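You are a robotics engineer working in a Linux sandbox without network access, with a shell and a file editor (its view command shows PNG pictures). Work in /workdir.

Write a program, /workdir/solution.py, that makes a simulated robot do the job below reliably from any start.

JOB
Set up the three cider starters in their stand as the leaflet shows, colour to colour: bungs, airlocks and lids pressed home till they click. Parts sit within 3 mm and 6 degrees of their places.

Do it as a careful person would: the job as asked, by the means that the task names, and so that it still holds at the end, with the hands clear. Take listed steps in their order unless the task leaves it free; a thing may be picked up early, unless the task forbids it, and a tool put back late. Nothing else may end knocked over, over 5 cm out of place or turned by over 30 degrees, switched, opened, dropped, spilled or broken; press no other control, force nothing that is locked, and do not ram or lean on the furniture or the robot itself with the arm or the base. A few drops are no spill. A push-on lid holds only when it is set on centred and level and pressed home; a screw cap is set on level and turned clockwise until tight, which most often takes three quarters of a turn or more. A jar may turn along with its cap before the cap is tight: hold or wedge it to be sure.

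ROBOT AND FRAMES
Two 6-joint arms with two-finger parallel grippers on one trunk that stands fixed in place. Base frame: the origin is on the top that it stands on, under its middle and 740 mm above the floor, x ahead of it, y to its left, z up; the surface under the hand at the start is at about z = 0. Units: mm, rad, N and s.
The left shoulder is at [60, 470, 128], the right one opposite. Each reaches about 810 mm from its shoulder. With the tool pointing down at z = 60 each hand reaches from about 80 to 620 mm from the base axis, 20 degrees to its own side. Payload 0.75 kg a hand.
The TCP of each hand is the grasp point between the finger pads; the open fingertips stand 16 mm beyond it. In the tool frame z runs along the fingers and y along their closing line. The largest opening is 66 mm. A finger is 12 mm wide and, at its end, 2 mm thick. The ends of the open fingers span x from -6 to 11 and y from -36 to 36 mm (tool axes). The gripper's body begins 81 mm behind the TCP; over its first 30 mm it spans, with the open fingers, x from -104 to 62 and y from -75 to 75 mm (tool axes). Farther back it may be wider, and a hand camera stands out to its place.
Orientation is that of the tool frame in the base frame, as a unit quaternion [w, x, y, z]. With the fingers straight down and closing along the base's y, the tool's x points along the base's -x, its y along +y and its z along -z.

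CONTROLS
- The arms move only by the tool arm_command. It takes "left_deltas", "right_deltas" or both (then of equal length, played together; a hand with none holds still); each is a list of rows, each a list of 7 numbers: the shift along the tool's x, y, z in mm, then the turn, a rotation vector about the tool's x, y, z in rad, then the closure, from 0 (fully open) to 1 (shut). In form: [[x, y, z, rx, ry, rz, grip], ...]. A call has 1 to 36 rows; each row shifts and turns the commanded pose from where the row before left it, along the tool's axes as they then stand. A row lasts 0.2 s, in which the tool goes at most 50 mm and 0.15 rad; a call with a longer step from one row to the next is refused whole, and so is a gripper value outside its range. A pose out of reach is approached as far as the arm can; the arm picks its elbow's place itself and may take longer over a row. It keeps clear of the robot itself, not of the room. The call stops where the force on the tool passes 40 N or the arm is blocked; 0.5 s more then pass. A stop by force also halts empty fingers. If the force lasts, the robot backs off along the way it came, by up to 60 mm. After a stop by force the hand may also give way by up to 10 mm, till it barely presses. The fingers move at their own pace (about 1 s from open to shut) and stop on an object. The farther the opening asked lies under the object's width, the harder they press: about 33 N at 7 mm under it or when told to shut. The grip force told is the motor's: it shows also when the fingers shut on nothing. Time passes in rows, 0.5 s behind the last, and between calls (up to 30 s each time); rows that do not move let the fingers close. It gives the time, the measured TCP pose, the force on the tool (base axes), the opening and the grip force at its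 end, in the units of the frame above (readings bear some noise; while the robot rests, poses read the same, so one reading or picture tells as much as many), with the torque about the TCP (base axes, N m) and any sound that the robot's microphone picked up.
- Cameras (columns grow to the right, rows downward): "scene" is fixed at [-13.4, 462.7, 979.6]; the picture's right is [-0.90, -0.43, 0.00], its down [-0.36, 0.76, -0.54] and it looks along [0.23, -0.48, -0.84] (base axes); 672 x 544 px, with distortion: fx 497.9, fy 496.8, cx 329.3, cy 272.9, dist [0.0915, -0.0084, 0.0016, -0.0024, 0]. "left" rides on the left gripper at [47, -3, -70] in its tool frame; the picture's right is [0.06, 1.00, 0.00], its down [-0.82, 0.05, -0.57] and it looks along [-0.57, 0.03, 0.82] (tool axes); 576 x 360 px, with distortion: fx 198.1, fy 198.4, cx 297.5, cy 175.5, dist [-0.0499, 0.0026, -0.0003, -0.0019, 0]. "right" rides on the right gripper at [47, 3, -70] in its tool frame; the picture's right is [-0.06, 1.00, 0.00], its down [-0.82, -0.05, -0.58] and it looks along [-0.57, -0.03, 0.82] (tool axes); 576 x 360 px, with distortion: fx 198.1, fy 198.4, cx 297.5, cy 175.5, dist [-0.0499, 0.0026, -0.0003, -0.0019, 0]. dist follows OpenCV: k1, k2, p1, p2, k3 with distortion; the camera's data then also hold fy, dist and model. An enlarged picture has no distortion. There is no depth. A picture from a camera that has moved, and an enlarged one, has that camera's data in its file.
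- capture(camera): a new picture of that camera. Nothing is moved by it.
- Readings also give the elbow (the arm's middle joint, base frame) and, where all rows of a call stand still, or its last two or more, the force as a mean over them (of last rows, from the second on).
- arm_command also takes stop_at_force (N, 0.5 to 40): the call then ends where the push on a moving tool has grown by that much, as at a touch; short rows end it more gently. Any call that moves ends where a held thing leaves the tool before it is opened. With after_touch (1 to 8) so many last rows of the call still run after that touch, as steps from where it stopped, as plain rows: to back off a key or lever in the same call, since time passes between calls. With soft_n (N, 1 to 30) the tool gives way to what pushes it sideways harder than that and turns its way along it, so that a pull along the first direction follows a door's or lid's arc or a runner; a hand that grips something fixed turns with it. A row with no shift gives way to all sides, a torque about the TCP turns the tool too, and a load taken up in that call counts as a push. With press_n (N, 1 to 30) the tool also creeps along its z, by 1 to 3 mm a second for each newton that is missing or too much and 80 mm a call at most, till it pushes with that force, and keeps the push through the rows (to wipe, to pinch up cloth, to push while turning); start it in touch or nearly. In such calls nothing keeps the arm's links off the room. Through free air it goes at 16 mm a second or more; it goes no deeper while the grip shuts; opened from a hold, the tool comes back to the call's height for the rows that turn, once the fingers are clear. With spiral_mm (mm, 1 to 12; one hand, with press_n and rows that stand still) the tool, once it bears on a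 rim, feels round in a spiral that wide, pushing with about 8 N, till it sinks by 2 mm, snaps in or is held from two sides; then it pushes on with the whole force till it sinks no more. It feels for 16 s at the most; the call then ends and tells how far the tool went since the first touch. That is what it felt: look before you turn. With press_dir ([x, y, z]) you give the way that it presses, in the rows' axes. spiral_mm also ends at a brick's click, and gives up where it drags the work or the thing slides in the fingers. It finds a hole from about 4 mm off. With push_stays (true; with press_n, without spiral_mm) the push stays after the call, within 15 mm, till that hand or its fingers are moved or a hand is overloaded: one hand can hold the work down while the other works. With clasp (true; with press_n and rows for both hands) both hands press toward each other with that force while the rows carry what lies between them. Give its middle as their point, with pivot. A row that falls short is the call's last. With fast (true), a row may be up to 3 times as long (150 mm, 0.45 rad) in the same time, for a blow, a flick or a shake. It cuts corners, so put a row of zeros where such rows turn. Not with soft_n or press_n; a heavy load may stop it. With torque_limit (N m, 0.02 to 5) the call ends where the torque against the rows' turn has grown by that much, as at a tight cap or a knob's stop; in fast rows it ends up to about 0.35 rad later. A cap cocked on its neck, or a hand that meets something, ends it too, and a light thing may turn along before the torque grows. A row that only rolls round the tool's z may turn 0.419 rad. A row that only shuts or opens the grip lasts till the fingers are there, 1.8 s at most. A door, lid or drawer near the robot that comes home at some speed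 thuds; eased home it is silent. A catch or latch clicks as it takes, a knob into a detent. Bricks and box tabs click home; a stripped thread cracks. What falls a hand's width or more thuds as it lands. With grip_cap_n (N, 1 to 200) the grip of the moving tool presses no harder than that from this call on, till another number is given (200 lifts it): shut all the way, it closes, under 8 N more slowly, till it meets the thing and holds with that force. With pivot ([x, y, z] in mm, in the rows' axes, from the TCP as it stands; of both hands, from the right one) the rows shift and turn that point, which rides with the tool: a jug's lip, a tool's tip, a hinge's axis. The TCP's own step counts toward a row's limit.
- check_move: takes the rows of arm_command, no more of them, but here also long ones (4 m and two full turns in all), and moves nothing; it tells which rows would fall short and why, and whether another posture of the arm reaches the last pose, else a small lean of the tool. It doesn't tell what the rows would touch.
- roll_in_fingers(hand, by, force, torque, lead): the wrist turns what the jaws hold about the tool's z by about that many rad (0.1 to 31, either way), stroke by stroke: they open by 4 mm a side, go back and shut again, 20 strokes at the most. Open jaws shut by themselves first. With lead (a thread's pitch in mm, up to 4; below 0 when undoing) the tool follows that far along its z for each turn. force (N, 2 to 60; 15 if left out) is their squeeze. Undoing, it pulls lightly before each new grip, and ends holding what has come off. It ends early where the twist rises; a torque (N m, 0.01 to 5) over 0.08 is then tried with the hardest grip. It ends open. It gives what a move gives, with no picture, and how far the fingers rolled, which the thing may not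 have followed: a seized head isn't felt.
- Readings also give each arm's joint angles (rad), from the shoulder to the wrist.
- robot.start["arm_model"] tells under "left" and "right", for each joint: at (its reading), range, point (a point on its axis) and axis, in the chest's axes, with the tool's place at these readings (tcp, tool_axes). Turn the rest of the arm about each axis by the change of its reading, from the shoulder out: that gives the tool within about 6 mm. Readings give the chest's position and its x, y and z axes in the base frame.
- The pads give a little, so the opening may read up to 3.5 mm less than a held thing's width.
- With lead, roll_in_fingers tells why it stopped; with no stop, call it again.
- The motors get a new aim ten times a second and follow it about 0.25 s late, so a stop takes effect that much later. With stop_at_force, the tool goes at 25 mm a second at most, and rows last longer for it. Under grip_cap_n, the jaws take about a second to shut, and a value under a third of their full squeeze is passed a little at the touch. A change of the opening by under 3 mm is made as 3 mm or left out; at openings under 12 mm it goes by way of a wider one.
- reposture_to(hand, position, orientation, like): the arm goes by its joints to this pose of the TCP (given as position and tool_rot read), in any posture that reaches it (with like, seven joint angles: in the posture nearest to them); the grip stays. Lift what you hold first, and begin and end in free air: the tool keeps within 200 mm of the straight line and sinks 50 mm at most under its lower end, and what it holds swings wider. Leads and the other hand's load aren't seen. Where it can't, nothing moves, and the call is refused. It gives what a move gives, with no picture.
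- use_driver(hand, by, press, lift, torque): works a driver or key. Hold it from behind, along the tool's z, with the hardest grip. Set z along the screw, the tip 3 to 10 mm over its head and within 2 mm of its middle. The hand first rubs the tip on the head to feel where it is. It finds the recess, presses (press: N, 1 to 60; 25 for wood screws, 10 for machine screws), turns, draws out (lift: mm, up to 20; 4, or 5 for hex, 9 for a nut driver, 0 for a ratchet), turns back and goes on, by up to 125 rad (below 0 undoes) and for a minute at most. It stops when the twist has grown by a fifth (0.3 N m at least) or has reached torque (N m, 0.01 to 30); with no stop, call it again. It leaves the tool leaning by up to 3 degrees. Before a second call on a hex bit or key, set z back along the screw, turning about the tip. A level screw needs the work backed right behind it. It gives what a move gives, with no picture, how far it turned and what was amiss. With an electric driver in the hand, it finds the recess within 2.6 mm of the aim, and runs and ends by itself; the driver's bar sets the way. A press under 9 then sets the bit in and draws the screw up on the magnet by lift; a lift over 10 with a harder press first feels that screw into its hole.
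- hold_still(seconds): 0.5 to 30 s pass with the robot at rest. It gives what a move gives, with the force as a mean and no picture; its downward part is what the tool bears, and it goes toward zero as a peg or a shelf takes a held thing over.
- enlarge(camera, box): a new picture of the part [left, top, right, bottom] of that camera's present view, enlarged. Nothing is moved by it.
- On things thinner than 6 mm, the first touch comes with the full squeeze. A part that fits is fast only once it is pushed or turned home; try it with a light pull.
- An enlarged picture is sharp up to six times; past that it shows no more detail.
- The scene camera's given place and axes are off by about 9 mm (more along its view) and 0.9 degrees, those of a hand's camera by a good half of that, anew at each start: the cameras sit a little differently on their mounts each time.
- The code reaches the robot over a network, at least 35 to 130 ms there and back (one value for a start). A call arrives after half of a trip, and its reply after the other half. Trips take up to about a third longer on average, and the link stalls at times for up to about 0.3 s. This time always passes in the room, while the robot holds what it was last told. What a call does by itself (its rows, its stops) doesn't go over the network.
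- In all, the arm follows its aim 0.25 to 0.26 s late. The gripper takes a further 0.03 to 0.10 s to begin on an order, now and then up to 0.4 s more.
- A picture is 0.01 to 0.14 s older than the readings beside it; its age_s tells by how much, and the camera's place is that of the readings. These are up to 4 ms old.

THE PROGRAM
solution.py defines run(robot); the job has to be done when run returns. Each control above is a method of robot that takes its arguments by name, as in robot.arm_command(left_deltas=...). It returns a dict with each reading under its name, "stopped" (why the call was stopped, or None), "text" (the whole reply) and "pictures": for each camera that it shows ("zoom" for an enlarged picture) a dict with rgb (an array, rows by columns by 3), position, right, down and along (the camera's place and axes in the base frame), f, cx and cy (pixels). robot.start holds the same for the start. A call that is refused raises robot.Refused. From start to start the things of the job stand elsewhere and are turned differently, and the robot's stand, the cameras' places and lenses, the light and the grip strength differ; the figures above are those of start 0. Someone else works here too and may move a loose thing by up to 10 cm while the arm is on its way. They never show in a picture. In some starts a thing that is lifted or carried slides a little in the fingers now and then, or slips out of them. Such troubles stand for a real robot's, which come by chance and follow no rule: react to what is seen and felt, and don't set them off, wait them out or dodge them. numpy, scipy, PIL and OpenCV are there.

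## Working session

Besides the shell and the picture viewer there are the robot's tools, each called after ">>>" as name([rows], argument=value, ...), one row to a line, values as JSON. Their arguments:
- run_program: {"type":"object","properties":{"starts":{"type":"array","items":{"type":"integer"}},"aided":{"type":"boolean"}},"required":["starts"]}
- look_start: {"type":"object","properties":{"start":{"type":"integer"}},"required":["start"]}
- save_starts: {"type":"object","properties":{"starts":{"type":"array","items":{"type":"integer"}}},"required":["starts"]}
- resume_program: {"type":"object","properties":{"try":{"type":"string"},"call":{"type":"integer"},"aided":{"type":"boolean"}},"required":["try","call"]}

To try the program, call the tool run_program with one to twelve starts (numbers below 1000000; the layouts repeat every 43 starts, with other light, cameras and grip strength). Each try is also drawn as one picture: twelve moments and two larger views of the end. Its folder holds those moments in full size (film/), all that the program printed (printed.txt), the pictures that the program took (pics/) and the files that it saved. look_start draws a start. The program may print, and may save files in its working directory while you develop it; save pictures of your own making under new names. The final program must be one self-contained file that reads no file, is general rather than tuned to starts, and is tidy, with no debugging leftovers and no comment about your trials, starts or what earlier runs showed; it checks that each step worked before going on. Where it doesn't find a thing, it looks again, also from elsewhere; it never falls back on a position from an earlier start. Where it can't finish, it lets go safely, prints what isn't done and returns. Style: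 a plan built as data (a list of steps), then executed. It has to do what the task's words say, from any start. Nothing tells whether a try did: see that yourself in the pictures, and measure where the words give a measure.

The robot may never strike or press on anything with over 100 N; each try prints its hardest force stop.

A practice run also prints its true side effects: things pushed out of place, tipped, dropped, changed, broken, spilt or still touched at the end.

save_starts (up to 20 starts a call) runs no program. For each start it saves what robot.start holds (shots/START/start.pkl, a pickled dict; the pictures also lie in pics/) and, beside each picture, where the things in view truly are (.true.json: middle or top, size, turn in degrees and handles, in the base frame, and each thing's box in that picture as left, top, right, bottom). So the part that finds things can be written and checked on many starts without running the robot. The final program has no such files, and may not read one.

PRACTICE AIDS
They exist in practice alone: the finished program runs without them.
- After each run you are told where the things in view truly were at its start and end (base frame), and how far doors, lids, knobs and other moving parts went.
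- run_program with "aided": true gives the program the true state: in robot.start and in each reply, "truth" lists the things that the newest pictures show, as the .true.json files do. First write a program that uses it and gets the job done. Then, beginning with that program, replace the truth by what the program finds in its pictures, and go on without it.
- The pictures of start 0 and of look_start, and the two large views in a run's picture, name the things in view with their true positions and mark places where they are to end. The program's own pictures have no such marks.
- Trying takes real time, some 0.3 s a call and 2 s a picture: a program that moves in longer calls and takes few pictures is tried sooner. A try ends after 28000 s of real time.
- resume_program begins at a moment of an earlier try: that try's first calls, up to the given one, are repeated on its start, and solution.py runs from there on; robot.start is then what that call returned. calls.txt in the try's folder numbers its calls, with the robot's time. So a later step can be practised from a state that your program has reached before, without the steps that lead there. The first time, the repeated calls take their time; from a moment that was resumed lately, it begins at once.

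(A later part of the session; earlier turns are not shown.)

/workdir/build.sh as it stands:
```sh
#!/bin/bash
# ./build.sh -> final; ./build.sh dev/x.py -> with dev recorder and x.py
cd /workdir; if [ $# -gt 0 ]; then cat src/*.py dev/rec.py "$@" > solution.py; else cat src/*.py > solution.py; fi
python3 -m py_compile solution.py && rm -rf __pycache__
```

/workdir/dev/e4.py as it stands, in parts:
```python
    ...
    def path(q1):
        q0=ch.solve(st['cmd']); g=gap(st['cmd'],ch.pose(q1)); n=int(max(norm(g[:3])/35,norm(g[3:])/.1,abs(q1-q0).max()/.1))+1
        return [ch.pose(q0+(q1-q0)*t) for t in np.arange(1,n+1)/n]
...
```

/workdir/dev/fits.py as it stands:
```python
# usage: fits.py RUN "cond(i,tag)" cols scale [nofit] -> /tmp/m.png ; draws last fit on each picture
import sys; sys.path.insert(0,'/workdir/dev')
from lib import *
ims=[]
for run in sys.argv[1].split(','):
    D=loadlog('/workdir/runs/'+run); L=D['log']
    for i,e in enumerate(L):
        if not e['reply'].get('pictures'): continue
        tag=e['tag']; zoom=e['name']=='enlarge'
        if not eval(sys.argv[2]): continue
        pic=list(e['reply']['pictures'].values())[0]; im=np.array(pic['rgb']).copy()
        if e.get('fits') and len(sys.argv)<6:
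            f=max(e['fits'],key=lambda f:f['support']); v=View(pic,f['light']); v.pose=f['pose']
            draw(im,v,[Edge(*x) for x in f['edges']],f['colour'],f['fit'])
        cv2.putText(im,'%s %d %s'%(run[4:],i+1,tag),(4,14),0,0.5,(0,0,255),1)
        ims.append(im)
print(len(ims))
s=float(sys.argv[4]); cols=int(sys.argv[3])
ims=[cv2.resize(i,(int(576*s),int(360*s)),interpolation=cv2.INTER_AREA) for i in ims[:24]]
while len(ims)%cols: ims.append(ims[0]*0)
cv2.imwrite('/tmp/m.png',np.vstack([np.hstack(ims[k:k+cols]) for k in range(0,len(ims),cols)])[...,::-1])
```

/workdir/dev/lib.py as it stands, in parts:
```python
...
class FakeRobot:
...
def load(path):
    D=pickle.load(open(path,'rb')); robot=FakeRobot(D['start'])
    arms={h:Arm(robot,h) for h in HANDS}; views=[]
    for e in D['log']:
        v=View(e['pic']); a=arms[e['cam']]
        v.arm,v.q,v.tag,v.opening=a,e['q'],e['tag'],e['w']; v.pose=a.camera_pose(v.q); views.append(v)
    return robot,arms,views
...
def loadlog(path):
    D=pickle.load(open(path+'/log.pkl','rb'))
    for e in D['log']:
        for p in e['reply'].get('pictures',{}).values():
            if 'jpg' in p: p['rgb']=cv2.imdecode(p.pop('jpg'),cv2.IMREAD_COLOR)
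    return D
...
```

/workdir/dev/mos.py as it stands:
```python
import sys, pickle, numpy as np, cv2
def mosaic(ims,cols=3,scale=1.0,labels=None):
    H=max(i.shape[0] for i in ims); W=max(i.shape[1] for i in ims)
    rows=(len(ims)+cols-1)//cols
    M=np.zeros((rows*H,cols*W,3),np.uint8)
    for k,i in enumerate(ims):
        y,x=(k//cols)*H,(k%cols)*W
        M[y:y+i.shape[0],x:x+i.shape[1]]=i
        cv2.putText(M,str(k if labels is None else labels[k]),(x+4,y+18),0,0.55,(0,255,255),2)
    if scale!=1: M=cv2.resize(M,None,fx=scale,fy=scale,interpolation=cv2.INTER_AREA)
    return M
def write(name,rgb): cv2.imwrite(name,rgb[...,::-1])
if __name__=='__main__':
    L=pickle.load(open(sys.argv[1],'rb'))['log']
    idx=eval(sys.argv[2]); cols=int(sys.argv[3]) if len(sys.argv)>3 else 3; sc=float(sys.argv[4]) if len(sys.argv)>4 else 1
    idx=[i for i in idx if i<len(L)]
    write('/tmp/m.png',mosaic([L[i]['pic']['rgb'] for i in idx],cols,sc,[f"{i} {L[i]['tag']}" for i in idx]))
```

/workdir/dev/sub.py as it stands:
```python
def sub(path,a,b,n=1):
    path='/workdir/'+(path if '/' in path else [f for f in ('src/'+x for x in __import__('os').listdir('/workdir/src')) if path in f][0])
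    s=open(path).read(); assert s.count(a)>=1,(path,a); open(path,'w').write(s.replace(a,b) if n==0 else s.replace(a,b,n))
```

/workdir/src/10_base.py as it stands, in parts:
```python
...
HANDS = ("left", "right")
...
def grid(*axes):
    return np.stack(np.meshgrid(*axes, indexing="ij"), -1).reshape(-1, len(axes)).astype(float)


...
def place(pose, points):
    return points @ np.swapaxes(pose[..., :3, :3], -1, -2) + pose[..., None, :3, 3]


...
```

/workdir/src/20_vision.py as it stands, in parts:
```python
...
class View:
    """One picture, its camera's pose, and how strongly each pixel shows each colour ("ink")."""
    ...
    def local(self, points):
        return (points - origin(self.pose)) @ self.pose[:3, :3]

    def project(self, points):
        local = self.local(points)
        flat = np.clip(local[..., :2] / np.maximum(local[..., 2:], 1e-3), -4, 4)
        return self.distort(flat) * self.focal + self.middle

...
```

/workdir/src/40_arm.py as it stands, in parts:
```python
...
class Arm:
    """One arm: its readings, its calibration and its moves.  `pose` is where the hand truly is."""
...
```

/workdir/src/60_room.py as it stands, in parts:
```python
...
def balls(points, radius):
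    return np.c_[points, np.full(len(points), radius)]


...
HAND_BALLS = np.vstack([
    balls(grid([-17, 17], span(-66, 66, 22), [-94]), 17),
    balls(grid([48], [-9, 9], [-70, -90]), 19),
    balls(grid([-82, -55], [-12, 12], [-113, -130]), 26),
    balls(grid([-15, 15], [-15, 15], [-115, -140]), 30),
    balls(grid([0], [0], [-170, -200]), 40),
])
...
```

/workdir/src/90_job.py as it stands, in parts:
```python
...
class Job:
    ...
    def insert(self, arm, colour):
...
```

View /workdir/runs/027_start88/film.png

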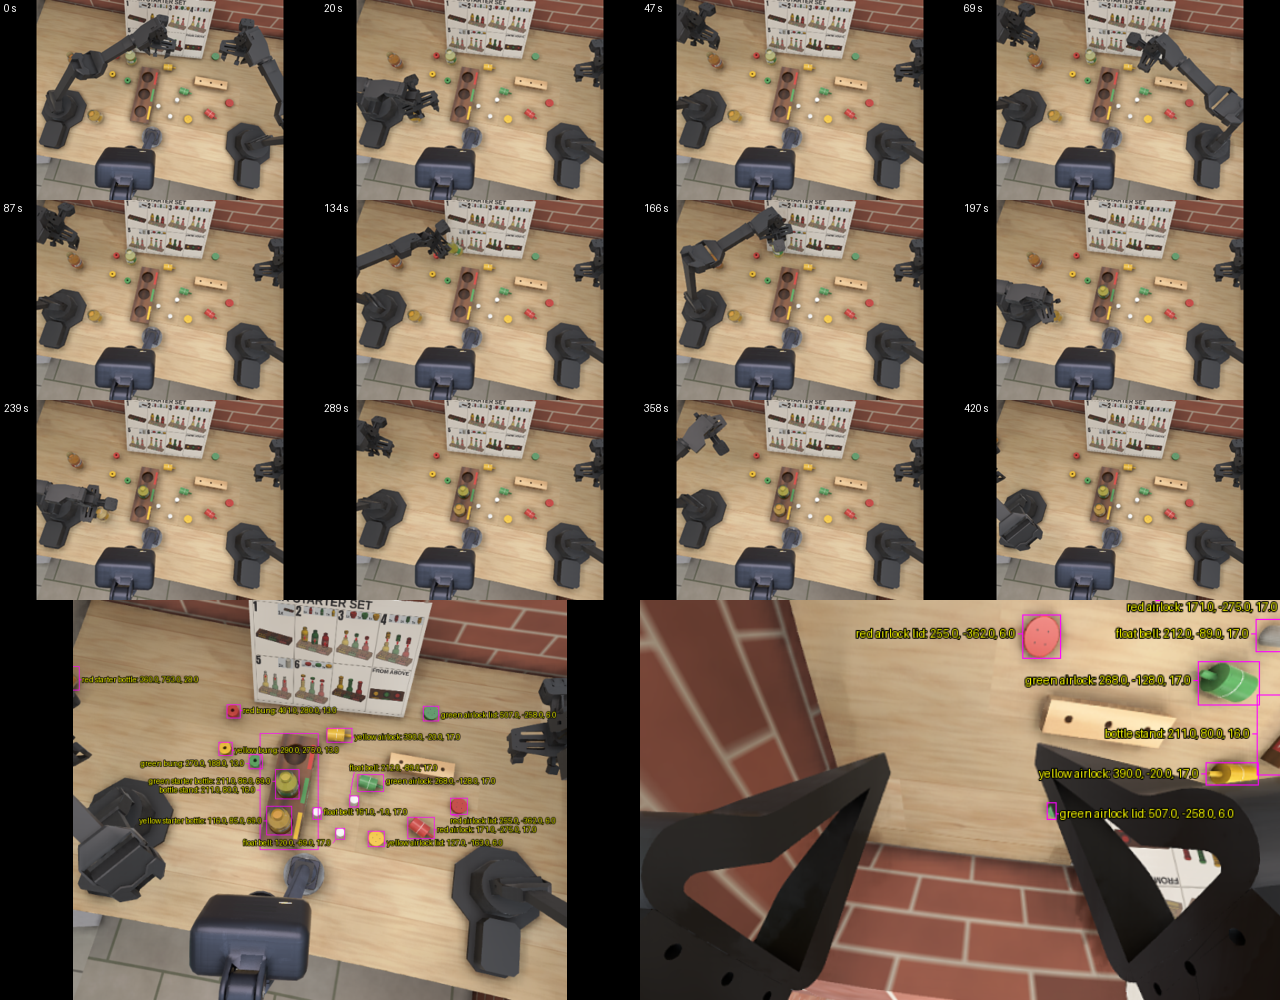

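```bash
cd /workdir && export OMP_NUM_THREADS=1 OPENBLAS_NUM_THREADS=1 && cat > /tmp/f.py <<'E'
import sys; sys.path.insert(0,'/workdir/dev')
from lib import *
D=loadlog('/workdir/runs/027_start99'); L=D['log']
for i in range(227,238):
    e=L[i]; r=e['reply']
    if e['name']=='arm_command':
        rows=np.array(e['args']['left_deltas']); print(i+1,r['left_position'],'F',r['left_force'],'M',r['left_moment'],'w',r['left_gripper_width'],'q',r['left_joint angles'],len(rows),rows[:,:6].sum(0).round(2),[k for k in r if 'short' in k or 'reach' in k])
print(L[234]['reply']['text'][:400])
E
python3 /tmp/f.py | cut -c1-420; python3 dev/fits.py 027_start99 "i+1 in (227,228,231,243,248,255)" 3 0.8
```

```text
229 [262.1, 265.7, 58.4] F [0.1, -2.5, 5.4] M [0.11, -0.17, 0.21] w 51.6 q [1.388, -0.017, 0.0, 2.616, -1.361, 0.974, -0.635] 5 [-29.96  -5.64  23.63   0.     0.02   0.03] []
230 [262.1, 266.0, 57.9] F [0.2, -2.2, 5.8] M [0.12, -0.15, 0.2] w 51.6 q [1.388, -0.016, 0.0, 2.618, -1.363, 0.974, -0.634] 1 [0. 0. 0. 0. 0. 0.] []
232 [262.8, 264.8, 39.6] F [-1.0, -3.0, 4.8] M [0.12, -0.22, 0.2] w 51.6 q [1.384, 0.065, 0.0, 2.628, -1.435, 0.955, -0.522] 3 [-13.79  -0.68  11.77  -0.     0.    -0.  ] []
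233 [263.4, 264.2, 32.5] F [-3.9, -2.2, 19.7] M [-0.04, 2.78, -0.21] w 51.6 q [1.382, 0.098, 0.0, 2.632, -1.468, 0.948, -0.473] 2 [-7.95 -0.05  5.46 -0.    0.   -0.  ] []
234 [263.4, 261.9, 33.3] F [-0.4, 1.6, 32.3] M [-0.04, 5.21, -0.86] w 51.6 q [1.386, 0.098, 0.0, 2.634, -1.484, 0.948, -0.469] 1 [-2.67  0.82 -0.27 -0.01 -0.    0.  ] []
235 [263.2, 261.6, 33.5] F [1.1, 3.5, 4.1] M [-0.16, 1.41, -0.32] w 51.6 q [1.386, 0.098, 0.0, 2.635, -1.489, 0.948, -0.464] 1 [-2.41 -2.11  1.03 -0.    0.    0.  ] []
236 [263.2, 261.7, 33.4] F [0.8, 2.5, 0.0] M [-0.07, 0.16, -0.14] w 51.6 q [1.386, 0.098, 0.0, 2.634, -1.487, 0.948, -0.464] 1 [0. 0. 0. 0. 0. 0.] []
237 [263.4, 265.1, 85.4] F [0.3, 0.1, -9.2] M [-0.15, 0.19, -0.24] w 51.6 q [1.382, -0.131, 0.0, 2.601, -1.299, 0.995, -0.796] 6 [ 49.15   1.89 -33.35   0.    -0.    -0.01] []
238 [263.3, 265.9, 86.0] F [1.8, 0.5, -8.0] M [-0.12, 0.15, -0.25] w 51.6 q [1.382, -0.134, 0.0, 2.599, -1.293, 0.998, -0.798] 1 [0. 0. 0. 0. 0. 0.] []
t: 341.6
left_position: [263.2, 261.6, 33.5]
left_tool_rot: [0.014, 0.884, 0.006, 0.467]
left_force: [1.1, 3.5, 4.1]
left_moment: [-0.16, 1.41, -0.32]
left_gripper_width: 51.6
left_finger_force: 0.0
left_joint angles: [1.386, 0.098, 0.0, 2.635, -1.489, 0.948, -0.464]
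left_elbow: [76.1, 383.1, 421.0]
right_position: [301.9, -422.2, 254.7]
right_tool_rot: [0.008, -0.093, 0.996, 0.001]
right_force: [
6
```

View /tmp/m.png

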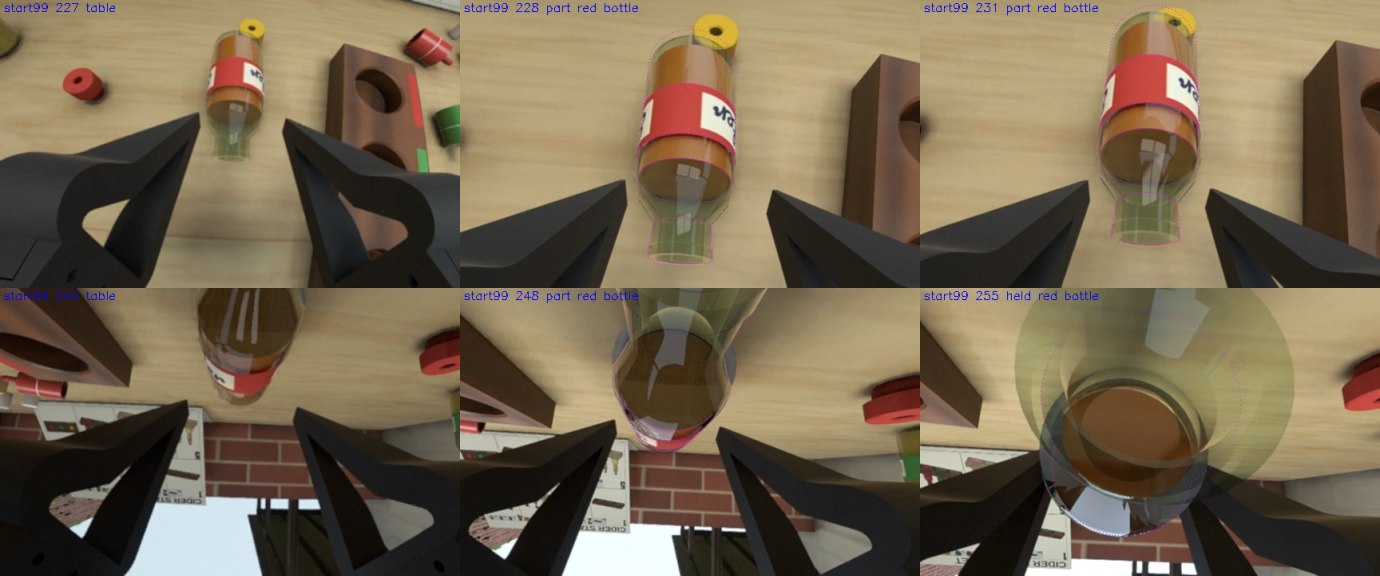

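```bash
cd /workdir && export OMP_NUM_THREADS=1 OPENBLAS_NUM_THREADS=1 && ls runs/027_start99/ runs/027_start99/film | head -30; cat > /tmp/h.py <<'E'
import sys; sys.path.insert(0,'/workdir/dev')
from lib import *
ims=[]
for run in ('027_start99','027_start88','027_start93','027_start96'):
    D=pickle.load(open('/workdir/runs/%s/log.pkl'%run,'rb')); S=D['start']; v=View(S['pictures']['scene']); R=FakeRobot(S)
    for h in HANDS:
        a=Arm(R,h); c=v.project(place(a.pose,np.array([[-30,0,-110.]])))[0]; K=3
        im=cv2.resize(v.rgb,None,fx=K,fy=K,interpolation=cv2.INTER_CUBIC); im=np.uint8(255*(im/255.)**.6)
        for b in HAND_BALLS:
            p=place(a.pose,b[None,:3]); px=v.project(p)[0]; r=b[3]*v.focal[0]/v.local(p)[0,2]
            cv2.circle(im,tuple(np.round((px+.5)*K).astype(int)),int(r*K),(255,0,255),1)
        px=v.project(place(a.pose,np.array([[-140,0,-146.]])))[0]; cv2.circle(im,tuple(np.round((px+.5)*K).astype(int)),4,(0,255,0),-1)
        im=cv2.copyMakeBorder(im,600,600,600,600,0); x,y=np.round(c*K).astype(int)+600
        ims.append(im[y-230:y+230,x-200:x+200])
cv2.imwrite('/tmp/m.png',np.vstack([np.hstack(ims[k:k+4]) for k in (0,4)])[...,::-1])
E
python3 /tmp/h.py
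```

```text
runs/027_start99/:
calls.txt
film
film.png
log.pkl
pics
printed.txt
solution.py
trace.txt

runs/027_start99/film:
00_0s.png
01_30s.png
02_56s.png
03_77s.png
04_129s.png
05_164s.png
06_204s.png
07_259s.png
08_325s.png
09_387s.png
10_477s.png
11_569s.png
```

View /tmp/m.png

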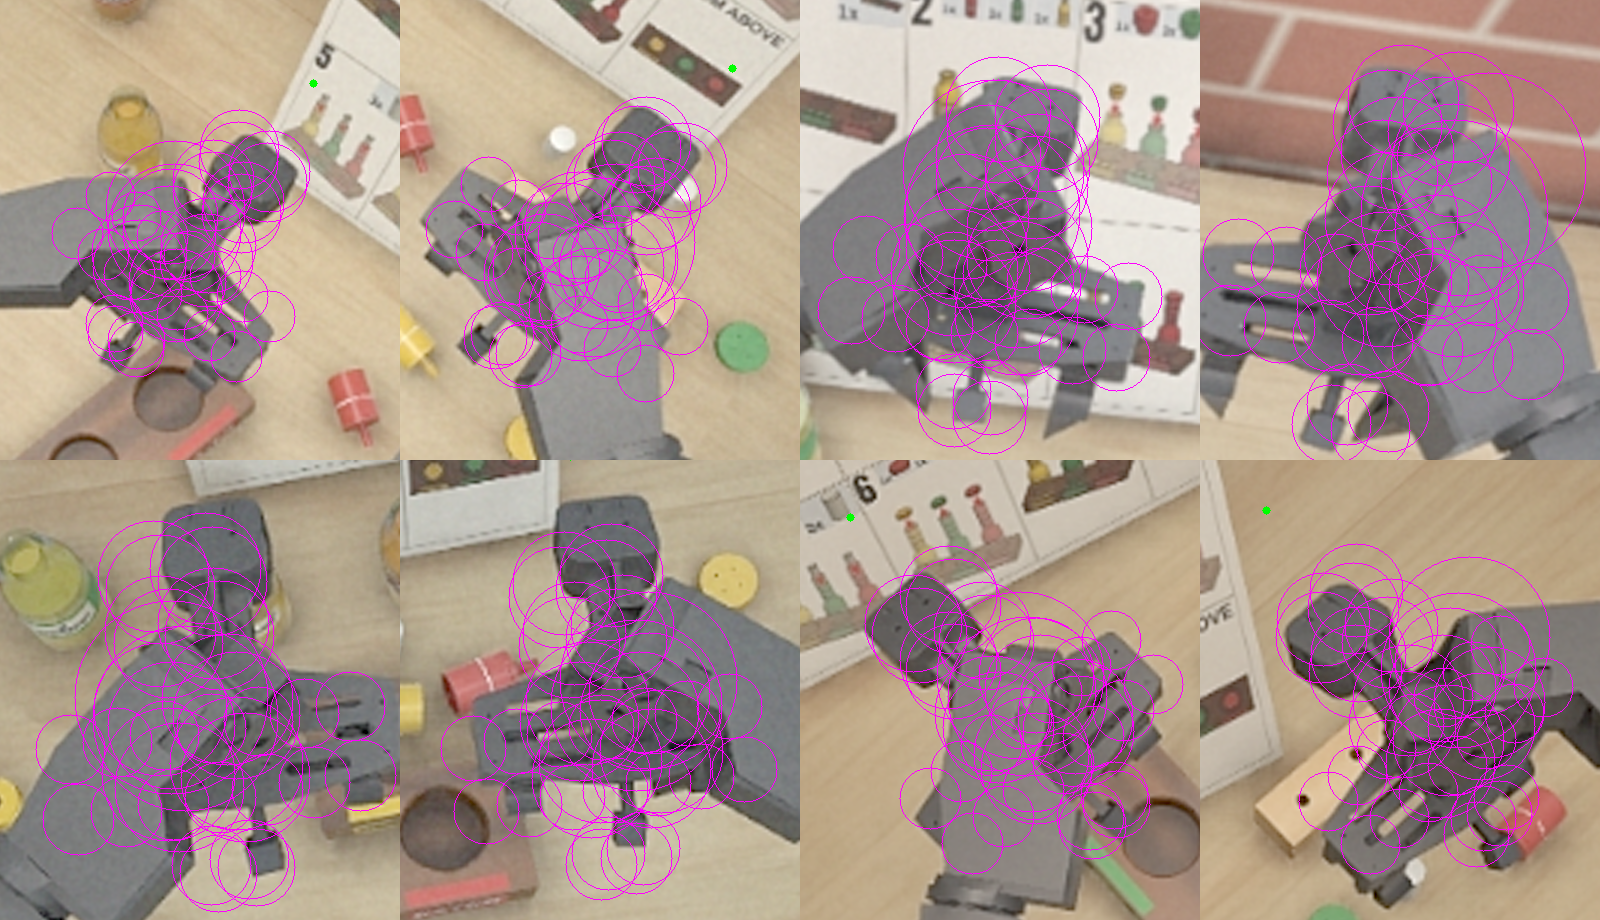

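```bash
cd /workdir && export OMP_NUM_THREADS=1 OPENBLAS_NUM_THREADS=1 && grep -h "PUT.*bottle.*lean" runs/02[3-7]_*/trace.txt | awk '{print $(NF-1)}' | sort -n | uniq -c | tr '\n' ';'; echo; python3 - <<'E'
exec(open('/workdir/dev/sub.py').read())
sub('room','''    balls(grid([-82, -55], [-12, 12], [-113, -130]), 26),
''','''    balls(grid([-82, -55], [-12, 12], [-113, -130]), 26),
    balls(grid([-91], [-9, 9], [-95]), 19),
''')
E
head -c 1500 dev/simplan.py; echo; head -c 1800 dev/mcb.py
```

```text
      6 -135;      1 -90;     15 -45;      4 -12;     60 0;     61 12;     19 25;      5 38;      6 45;     10 55;      5 90;
exec(open('/workdir/dev/lib.py').read())
import json,os
def layout(st):
    s=pickle.load(open(f'/workdir/shots/{st}/start.pkl','rb')); T={}
    def add(things):
        for k,c,t in truth_list(dict(truth=things)): T.setdefault((k,c,tuple(t['centre'][:2]) if k=='bell' else 0),t)
    for f in glob.glob(f'/workdir/shots/{st}/pics/*.true.json'): add(json.load(open(f))['things'])
    return s,T
def world_of(st):
    s,T=layout(st); job=Job(FakeRobot(s)); w=job.world; w.walls=np.array([690,620,-570.])
    for (k,c,_),t in T.items():
        pose=frame(t['centre'],rot(np.radians(t['yaw'])*Z)@rot(np.radians(t['tilt'])*Y))
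        if k=='stand': w.move_stand(pose)
        elif k=='holder': w.holder.found(pose)
        elif k=='leaflet':
            yaw=wrap(np.radians(t['yaw'])*2)/2; yaw=yaw if abs(yaw)<.8 else wrap(2*(yaw+np.pi/2))/2
            w.leaflet.found(frame(np.array(t['centre'])*[1,1,0]-46*heading(yaw),rot(yaw*Z)))
        else: w.missing(k,c).found(pose)
    W=pickle.load(open('/workdir/cache/rooms.pk','rb')).get(st%43)
    if W:
        w.walls=np.array(W[0])
        if w.holder.lost: w.holder.found(frame(W[1]+[13],rot(np.pi/2*Z)))
        if w.leaflet.lost: w.leaflet.found(frame(W[2]+[0]))
    for a in w.arms: a.q=w.station(a,*w.PARK)
    return job,w
def sim(st,fall=False):
    job,w=world_of(st); out=[]; t0=time.time(); miss=[str(t) for t in w.parts if t.pose is None]; wp=[]; rng=np.random.default_rng(st)
    def go(a,q):
        o=w.other(a); pk=w.station(o,*w.PARK)

# can a fallen bottle be picked? rolls from near its place until it touches something
src=open('/workdir/dev/simplan.py').read().split("def sim(")[0]; exec(src)
from collections import Counter
def cases(w,st,n):
    rng=np.random.default_rng(st); B=[t for t in w.parts if t.kind=='bottle']; small=[t for t in w.parts if t.kind!='bottle']
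    S=rings(*[(28,z) for z in range(-61,20,10)],(17,45),(17,61),(8,-61))[::2]
    for k in range(n):
        t=B[k%3]; home=t.pose
        for _ in range(3000):
            a=origin(home)+rng.choice([0,0,rng.random()])*(origin(w.stand.pose)-origin(home)); yaw=rng.uniform(0,2*np.pi)
            p=frame(np.r_[(a+heading(yaw)*rng.uniform(20,90))[:2],28],rot(yaw*Z)@rot(np.pi/2*Y))
            room=lambda p,ig=[]: min(w.room_for(place(p,S)[None],0,[t]+ig)[0], w.walls[0]-place(p,S)[:,0].max())
            if room(p)<0: continue
            d=heading(yaw+rng.choice([-1,1])*np.pi/2+rng.normal()*.4)
            for _ in range(int(rng.uniform(0,150))):
                q=nudge(p,d)
                if room(q)<0: break
                p=q
            break
        t.pose=p; t.fell=True
        yield t,room(p)
        t.pose=home; t.fell=False
def flush(w,st,n):
    rng=np.random.default_rng(st); B=[t for t in w.parts if t.kind=='bottle']
    S=rings(*[(28,z) for z in range(-61,20,10)],(17,45),(17,61),(8,-61))[::2]
    for k in range(n):
        t=B[k%3]; home=t.pose
        for _ in range(3000):
            s=rng.choice([-1,1]); e=rng.choice([0,np.pi]); g=rng.uniform(0.2,1.5)
            p=w.stand.pose@frame([rng.uniform(-130,130),s*(76+g),12],rot(e*Z)@rot(np.pi/2*Y)) if k%2 else w.leaflet.pose@frame([-23.5-g,rng.uniform(0,200),28],rot((e+np.pi/2)*Z)@rot(np.pi/2*Y))
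            if w.room_for(place(p,S)[None],0,[t])[0]>0: break
        t.pose=p; t.fell
```

```bash
cd /workdir && export OMP_NUM_THREADS=1 OPENBLAS_NUM_THREADS=1 && grep -B8 "PUT.*bottle.*lean 38" runs/02[3-7]_*/trace.txt | grep " at \|descend 0\|PUT" | cut -c6-150; tail -c 700 dev/mcb.py; (python3 dev/simplan.py 0 1 2 3 4 5 6 7 8 9 > /tmp/s1.txt 2>&1 &) ; timeout 560 python3 dev/simplan.py 10 11 12 13 14 15 16 17 18 19 > /tmp/s2.txt 2>&1; cat /tmp/s1.txt /tmp/s2.txt | cut -c1-110 | head -50
```

```text
023_start5/trace.txt- 177 t 293   at left [388. 447.  87.] q [-0.59  0.09  2.27  1.09  1.17  0.89] miss [-1.3 -1.   4.4]
023_start5/trace.txt- 185 t 298     descend 0 miss [ 0.   0.3 -1.2] [ 0.2  0.3 -0. ]
023_start5/trace.txt: 190 t 302 PUT red bottle red True left lean 38 38
023_start6/trace.txt- 134 t 227   at left [ 44. 181.  82.] q [-1.14  0.16  2.18 -0.72  1.43 -0.66] miss [ 3.5  0.4 -0.9]
023_start6/trace.txt- 142 t 232     descend 0 miss [-0.6  0.5  1. ] [-0.1 -0.  -0.1]
023_start6/trace.txt: 147 t 236 PUT yellow bottle yellow True left lean 38 39
026_start51/trace.txt- 178 t 270   at left [387. 204.  82.] q [-0.53  0.05  2.35  1.4  -0.46  2.14] miss [ 1.7  1.2 -0.8]
026_start51/trace.txt- 192 t 282     descend 0 miss [1.3 1.5 1.8] [ 0.1 -1.   1. ]
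026_start51/trace.txt: 197 t 287 PUT red bottle red True left lean 38 18
027_start87/trace.txt- 103 t 164   at left [145. 295.  84.] q [-1.52  0.15  2.19  0.44  1.67  0.41] miss [-0.4 -2.4 -0.9]
027_start87/trace.txt- 111 t 169     descend 0 miss [-0.2 -0.2  0.8] [-0.2 -0.2  0. ]
027_start87/trace.txt: 116 t 173 PUT yellow bottle yellow True left lean 38 38
027_start92/trace.txt- 135 t 222   at left [ 43. 182.  84.] q [-1.14  0.16  2.18 -0.72  1.44 -0.66] miss [3.  0.3 1.4]
027_start92/trace.txt- 146 t 230     descend 0 miss [ 0.8 -0.7  1.3] [-2.2 -0.9  0.6]
027_start92/trace.txt: 151 t 234 PUT yellow bottle yellow True left lean 38 38
rue)
                finally: a.held=None
          except Trouble as e: msg=str(e)[:13]
        near=sorted(w.obstacles([t]),key=lambda o:distance(*o,place(p,surface('bottle'))).min())[0][0]
        res.append((ok,msg,near if r<3 else 'free',origin(p).round(0),st,round(min(norm((origin(p)-a.chain.shoulder)[:2]) for a in w.arms)),p))
    return res
if __name__=='__main__':
    from multiprocessing import Pool
    with Pool(2) as p: R=sum(p.map(one,[int(a) for a in sys.argv[1:]]),[])
    pickle.dump(R,open('/tmp/mc.pkl','wb'))
    print('regular %d planned %d of %d'%(sum(r[0] for r in R),sum(not r[1] for r in R),len(R)),Counter(r[2] for r in R))
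    for r in R:
        if r[1]: print(r[1:6])
start 0 stand [ 218. -155.] 76s waypoints max 2 []
  bottle  y:L0(3,3)>R0(0,0)  r:L-12(3,3)>R0(0,-0)  g:L0(3,3)>R0(0,0)
  bung    y:R25(2,1)pr12(1)  r:R12(1,0)pr12(0)  g:R25(3,1)pr12(0)
  airlock g:R65(3,2)pr12(0)  r:R65(2,2)pr12(0)  y:R55(3,2)pr12(0)
  bell    y:R25(2,1)  g:R0(1,1)  r:R0(0,0)
  lid     y:R0(1,1)pr12(2)  g:R0(1,1)pr12(2)  r:R-12(1,1)pr12(2)
start 1 stand [427.  84.] 76s waypoints max 2 []
  bottle  y:L25(2,2)  g:L12(0,0)  r:L0(0,0)
  bung    y:L25(3,2)pr25(2)  g:L12(1,1)pl12(1)  r:L0(1,1)pl12(1)
  airlock y:R65(6,2)pr38(2)  g:R55(4,2)pl12(1)  r:R65(4,3)pl12(0)
  bell    y:R38(3,2)  g:L25(2,1)  r:L25(3,1)
  lid     y:R38(4,2)pr38(4)  g:R-12(6,5)>L25(2,1)pl25(3)  r:R-12(5,4)>L0(1,1)pl12(2)
start 2 stand [211.  81.] 64s waypoints max 3 []
  bottle  r:L0(-0,0)  g:L0(0,0)  y:L0(0,0)
  bung    y:L0(1,1)pl12(1)  g:L0(1,1)pl12(1)  r:L0(1,1)pl12(1)
  airlock g:R55(3,2)pl12(0)  r:R55(2,2)pl12(0)  y:R90(5,4)pl12(0)
  bell    y:L0(1,1)  g:L12(1,1)  r:L12(1,1)
  lid     y:R25(3,2)pl12(2)  g:R25(3,2)pl12(2)  r:R38(3,2)pl12(2)
start 3 stand [383. 128.] 80s waypoints max 2 []
  ASIDE bell [463.  57.  17.] L-12(4,3) [160. 140.  17.]
  bottle  y:L12(0,0)  r:L12(1,0)  g:L0(0,0)
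  bung    y:L-25(2,2)pl12(1)  g:L0(1,1)pl12(1)  r:L12(1,1)pl12(1)
  airlock y:R-75(10,6)>L65(3,2)pl12(0)  r:R55(3,2)pl25(1)  g:R65(3,3)pl12(0)
  bell    y:L0(1,1)  r:R38(4,2)  g:R38(6,5)>L12(1,1)
  lid     y:L0(1,1)pl12(2)  g:L38(4,2)pl12(2)  r:L25(2,1)pl25(3)
start 4 stand [381. 190.] 68s waypoints max 2 []
  bottle  y:L0(0,0)  r:L0(0,0)  g:L0(0,0)
  bung    y:L0(1,1)pl12(1)  g:L0(1,1)pl12(1)  r:L0(1,1)pl12(0)
  airlock y:R65(5,2)pl12(1)  g:L65(3,2)pl12(0)  r:R-90(6,6)>L55(2,2)pl12(0)
  bell    g:L12(1,1)  r:L0(1,1)  y:L38(3,2)
  lid     y:L12(2,1)pl12(2)  r:L25(3,1)pl12(2)  g:L0(1,1)pl12(2)
start 5 stand [375.  86.] 112s waypoints max 2 []
  ASIDE red airlock [488.  19.  17.] L120(7,6) [420. 560.  17.]
  bottle  y:L12(0,0)  r:L25(1,1)  g:L0(0,0)
  bung    y:L0(1,1)pl12(1)  g:L12(1,1)pl12(1)  r:L25(2,1)pr25(1)
  airlock y:R78(6,4)pl12(0)  g:R55(3,2)pl12(1)  r:L55(3,2)pr25(1)
  bell    g:R0(5,4)>L12(1,1)  r:R25(2,1)  y:R-12(4,4)>L0(1,1)
  lid     y:R12(6,5)>L0(1,1)pl12(2)  g:L12(2,1)pl12(2)  r:R25(2,1)pr25(3)
start 6 stand [329.  21.] 59s waypoints max 2 []
  bottle  y:L25(1,1)  r:L0(0,0)  g:L12(1,0)
  bung    y:L25(2,1)pl25(1)  g:L12(1,1)pl12(1)  r:R12(1,1)pl12(1)
  airlock y:R55(4,2)pl25(2)  g:R65(4,2)pl12(1)  r:R65(3,2)pl12(1)
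  bell    y:R38(4,2)  g:R25(2,1)  r:R25(2,1)
  lid     y:R38(3,2)pl38(4)  r:R12(2,1)pl12(2)  g:R25(2,1)pl25(3)
start 7 stand [364.  39.] 86s waypoints max 3 []
  ASIDE yellow airlock [467. -24.  17.] R78(8,5) [ 180. -120.   17.]
  bottle  r:L25(2,1)  g:L12(0,0)  y:L0(0,0)
  bung    y:L0(1,1)pl12(1)  g:L12(1,1)pl12(1)  r:L25(3,2)pr12(1)
  airlock y:R55(2,2)pl12(0)  g:R55(3,2)pl12(1)  r:R90(4,3)pr12(1)
  bell    y:R25(5,4)>L12(1,1)  g:L25(2,1)  r:R12(2,1)
```

```bash
cd /workdir && export OMP_NUM_THREADS=1 OPENBLAS_NUM_THREADS=1 && sleep 200; grep -h "^start" /tmp/s1.txt /tmp/s2.txt | wc -l; grep -h -i "no way\|no clear\|error\|FAIL\|trouble" /tmp/s1.txt /tmp/s2.txt | cut -c1-150; grep -n "environ" dev/mcb.py | cut -c1-200; pgrep -f simplan
```

```text
20
35:if 'FLUSH' in os.environ: cases=flush
38:    for t,r in cases(w,st,int(os.environ.get('N',12))):
40:        if not ok or 'FULL' in os.environ:
43:            if 'FULL' in os.environ:
```

```bash
cd /workdir && export OMP_NUM_THREADS=1 OPENBLAS_NUM_THREADS=1 && time FULL=1 N=6 timeout 570 python3 dev/mcb.py 0 1 2 3 4 5 6 7 8 9 10 11 2>&1 | tail -12 | cut -c1-160
```

```text
regular 68 planned 72 of 72 Counter({'free': 44, 'leaflet': 7, 'bottle': 6, 'base': 6, 'stand': 5, 'bung': 4})
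real	6m24.401s
user	12m13.470s
sys	0m19.064s
```

```bash
cd /workdir && ./build.sh && awk 'length>120' solution.py | wc -l && grep -n "DEV\|truth\|pickle\|open(" solution.py; python3 -m pyflakes solution.py 2>&1 | head; cp -r src old/src_028
```

```text
0
python3.13: No module named pyflakes
```

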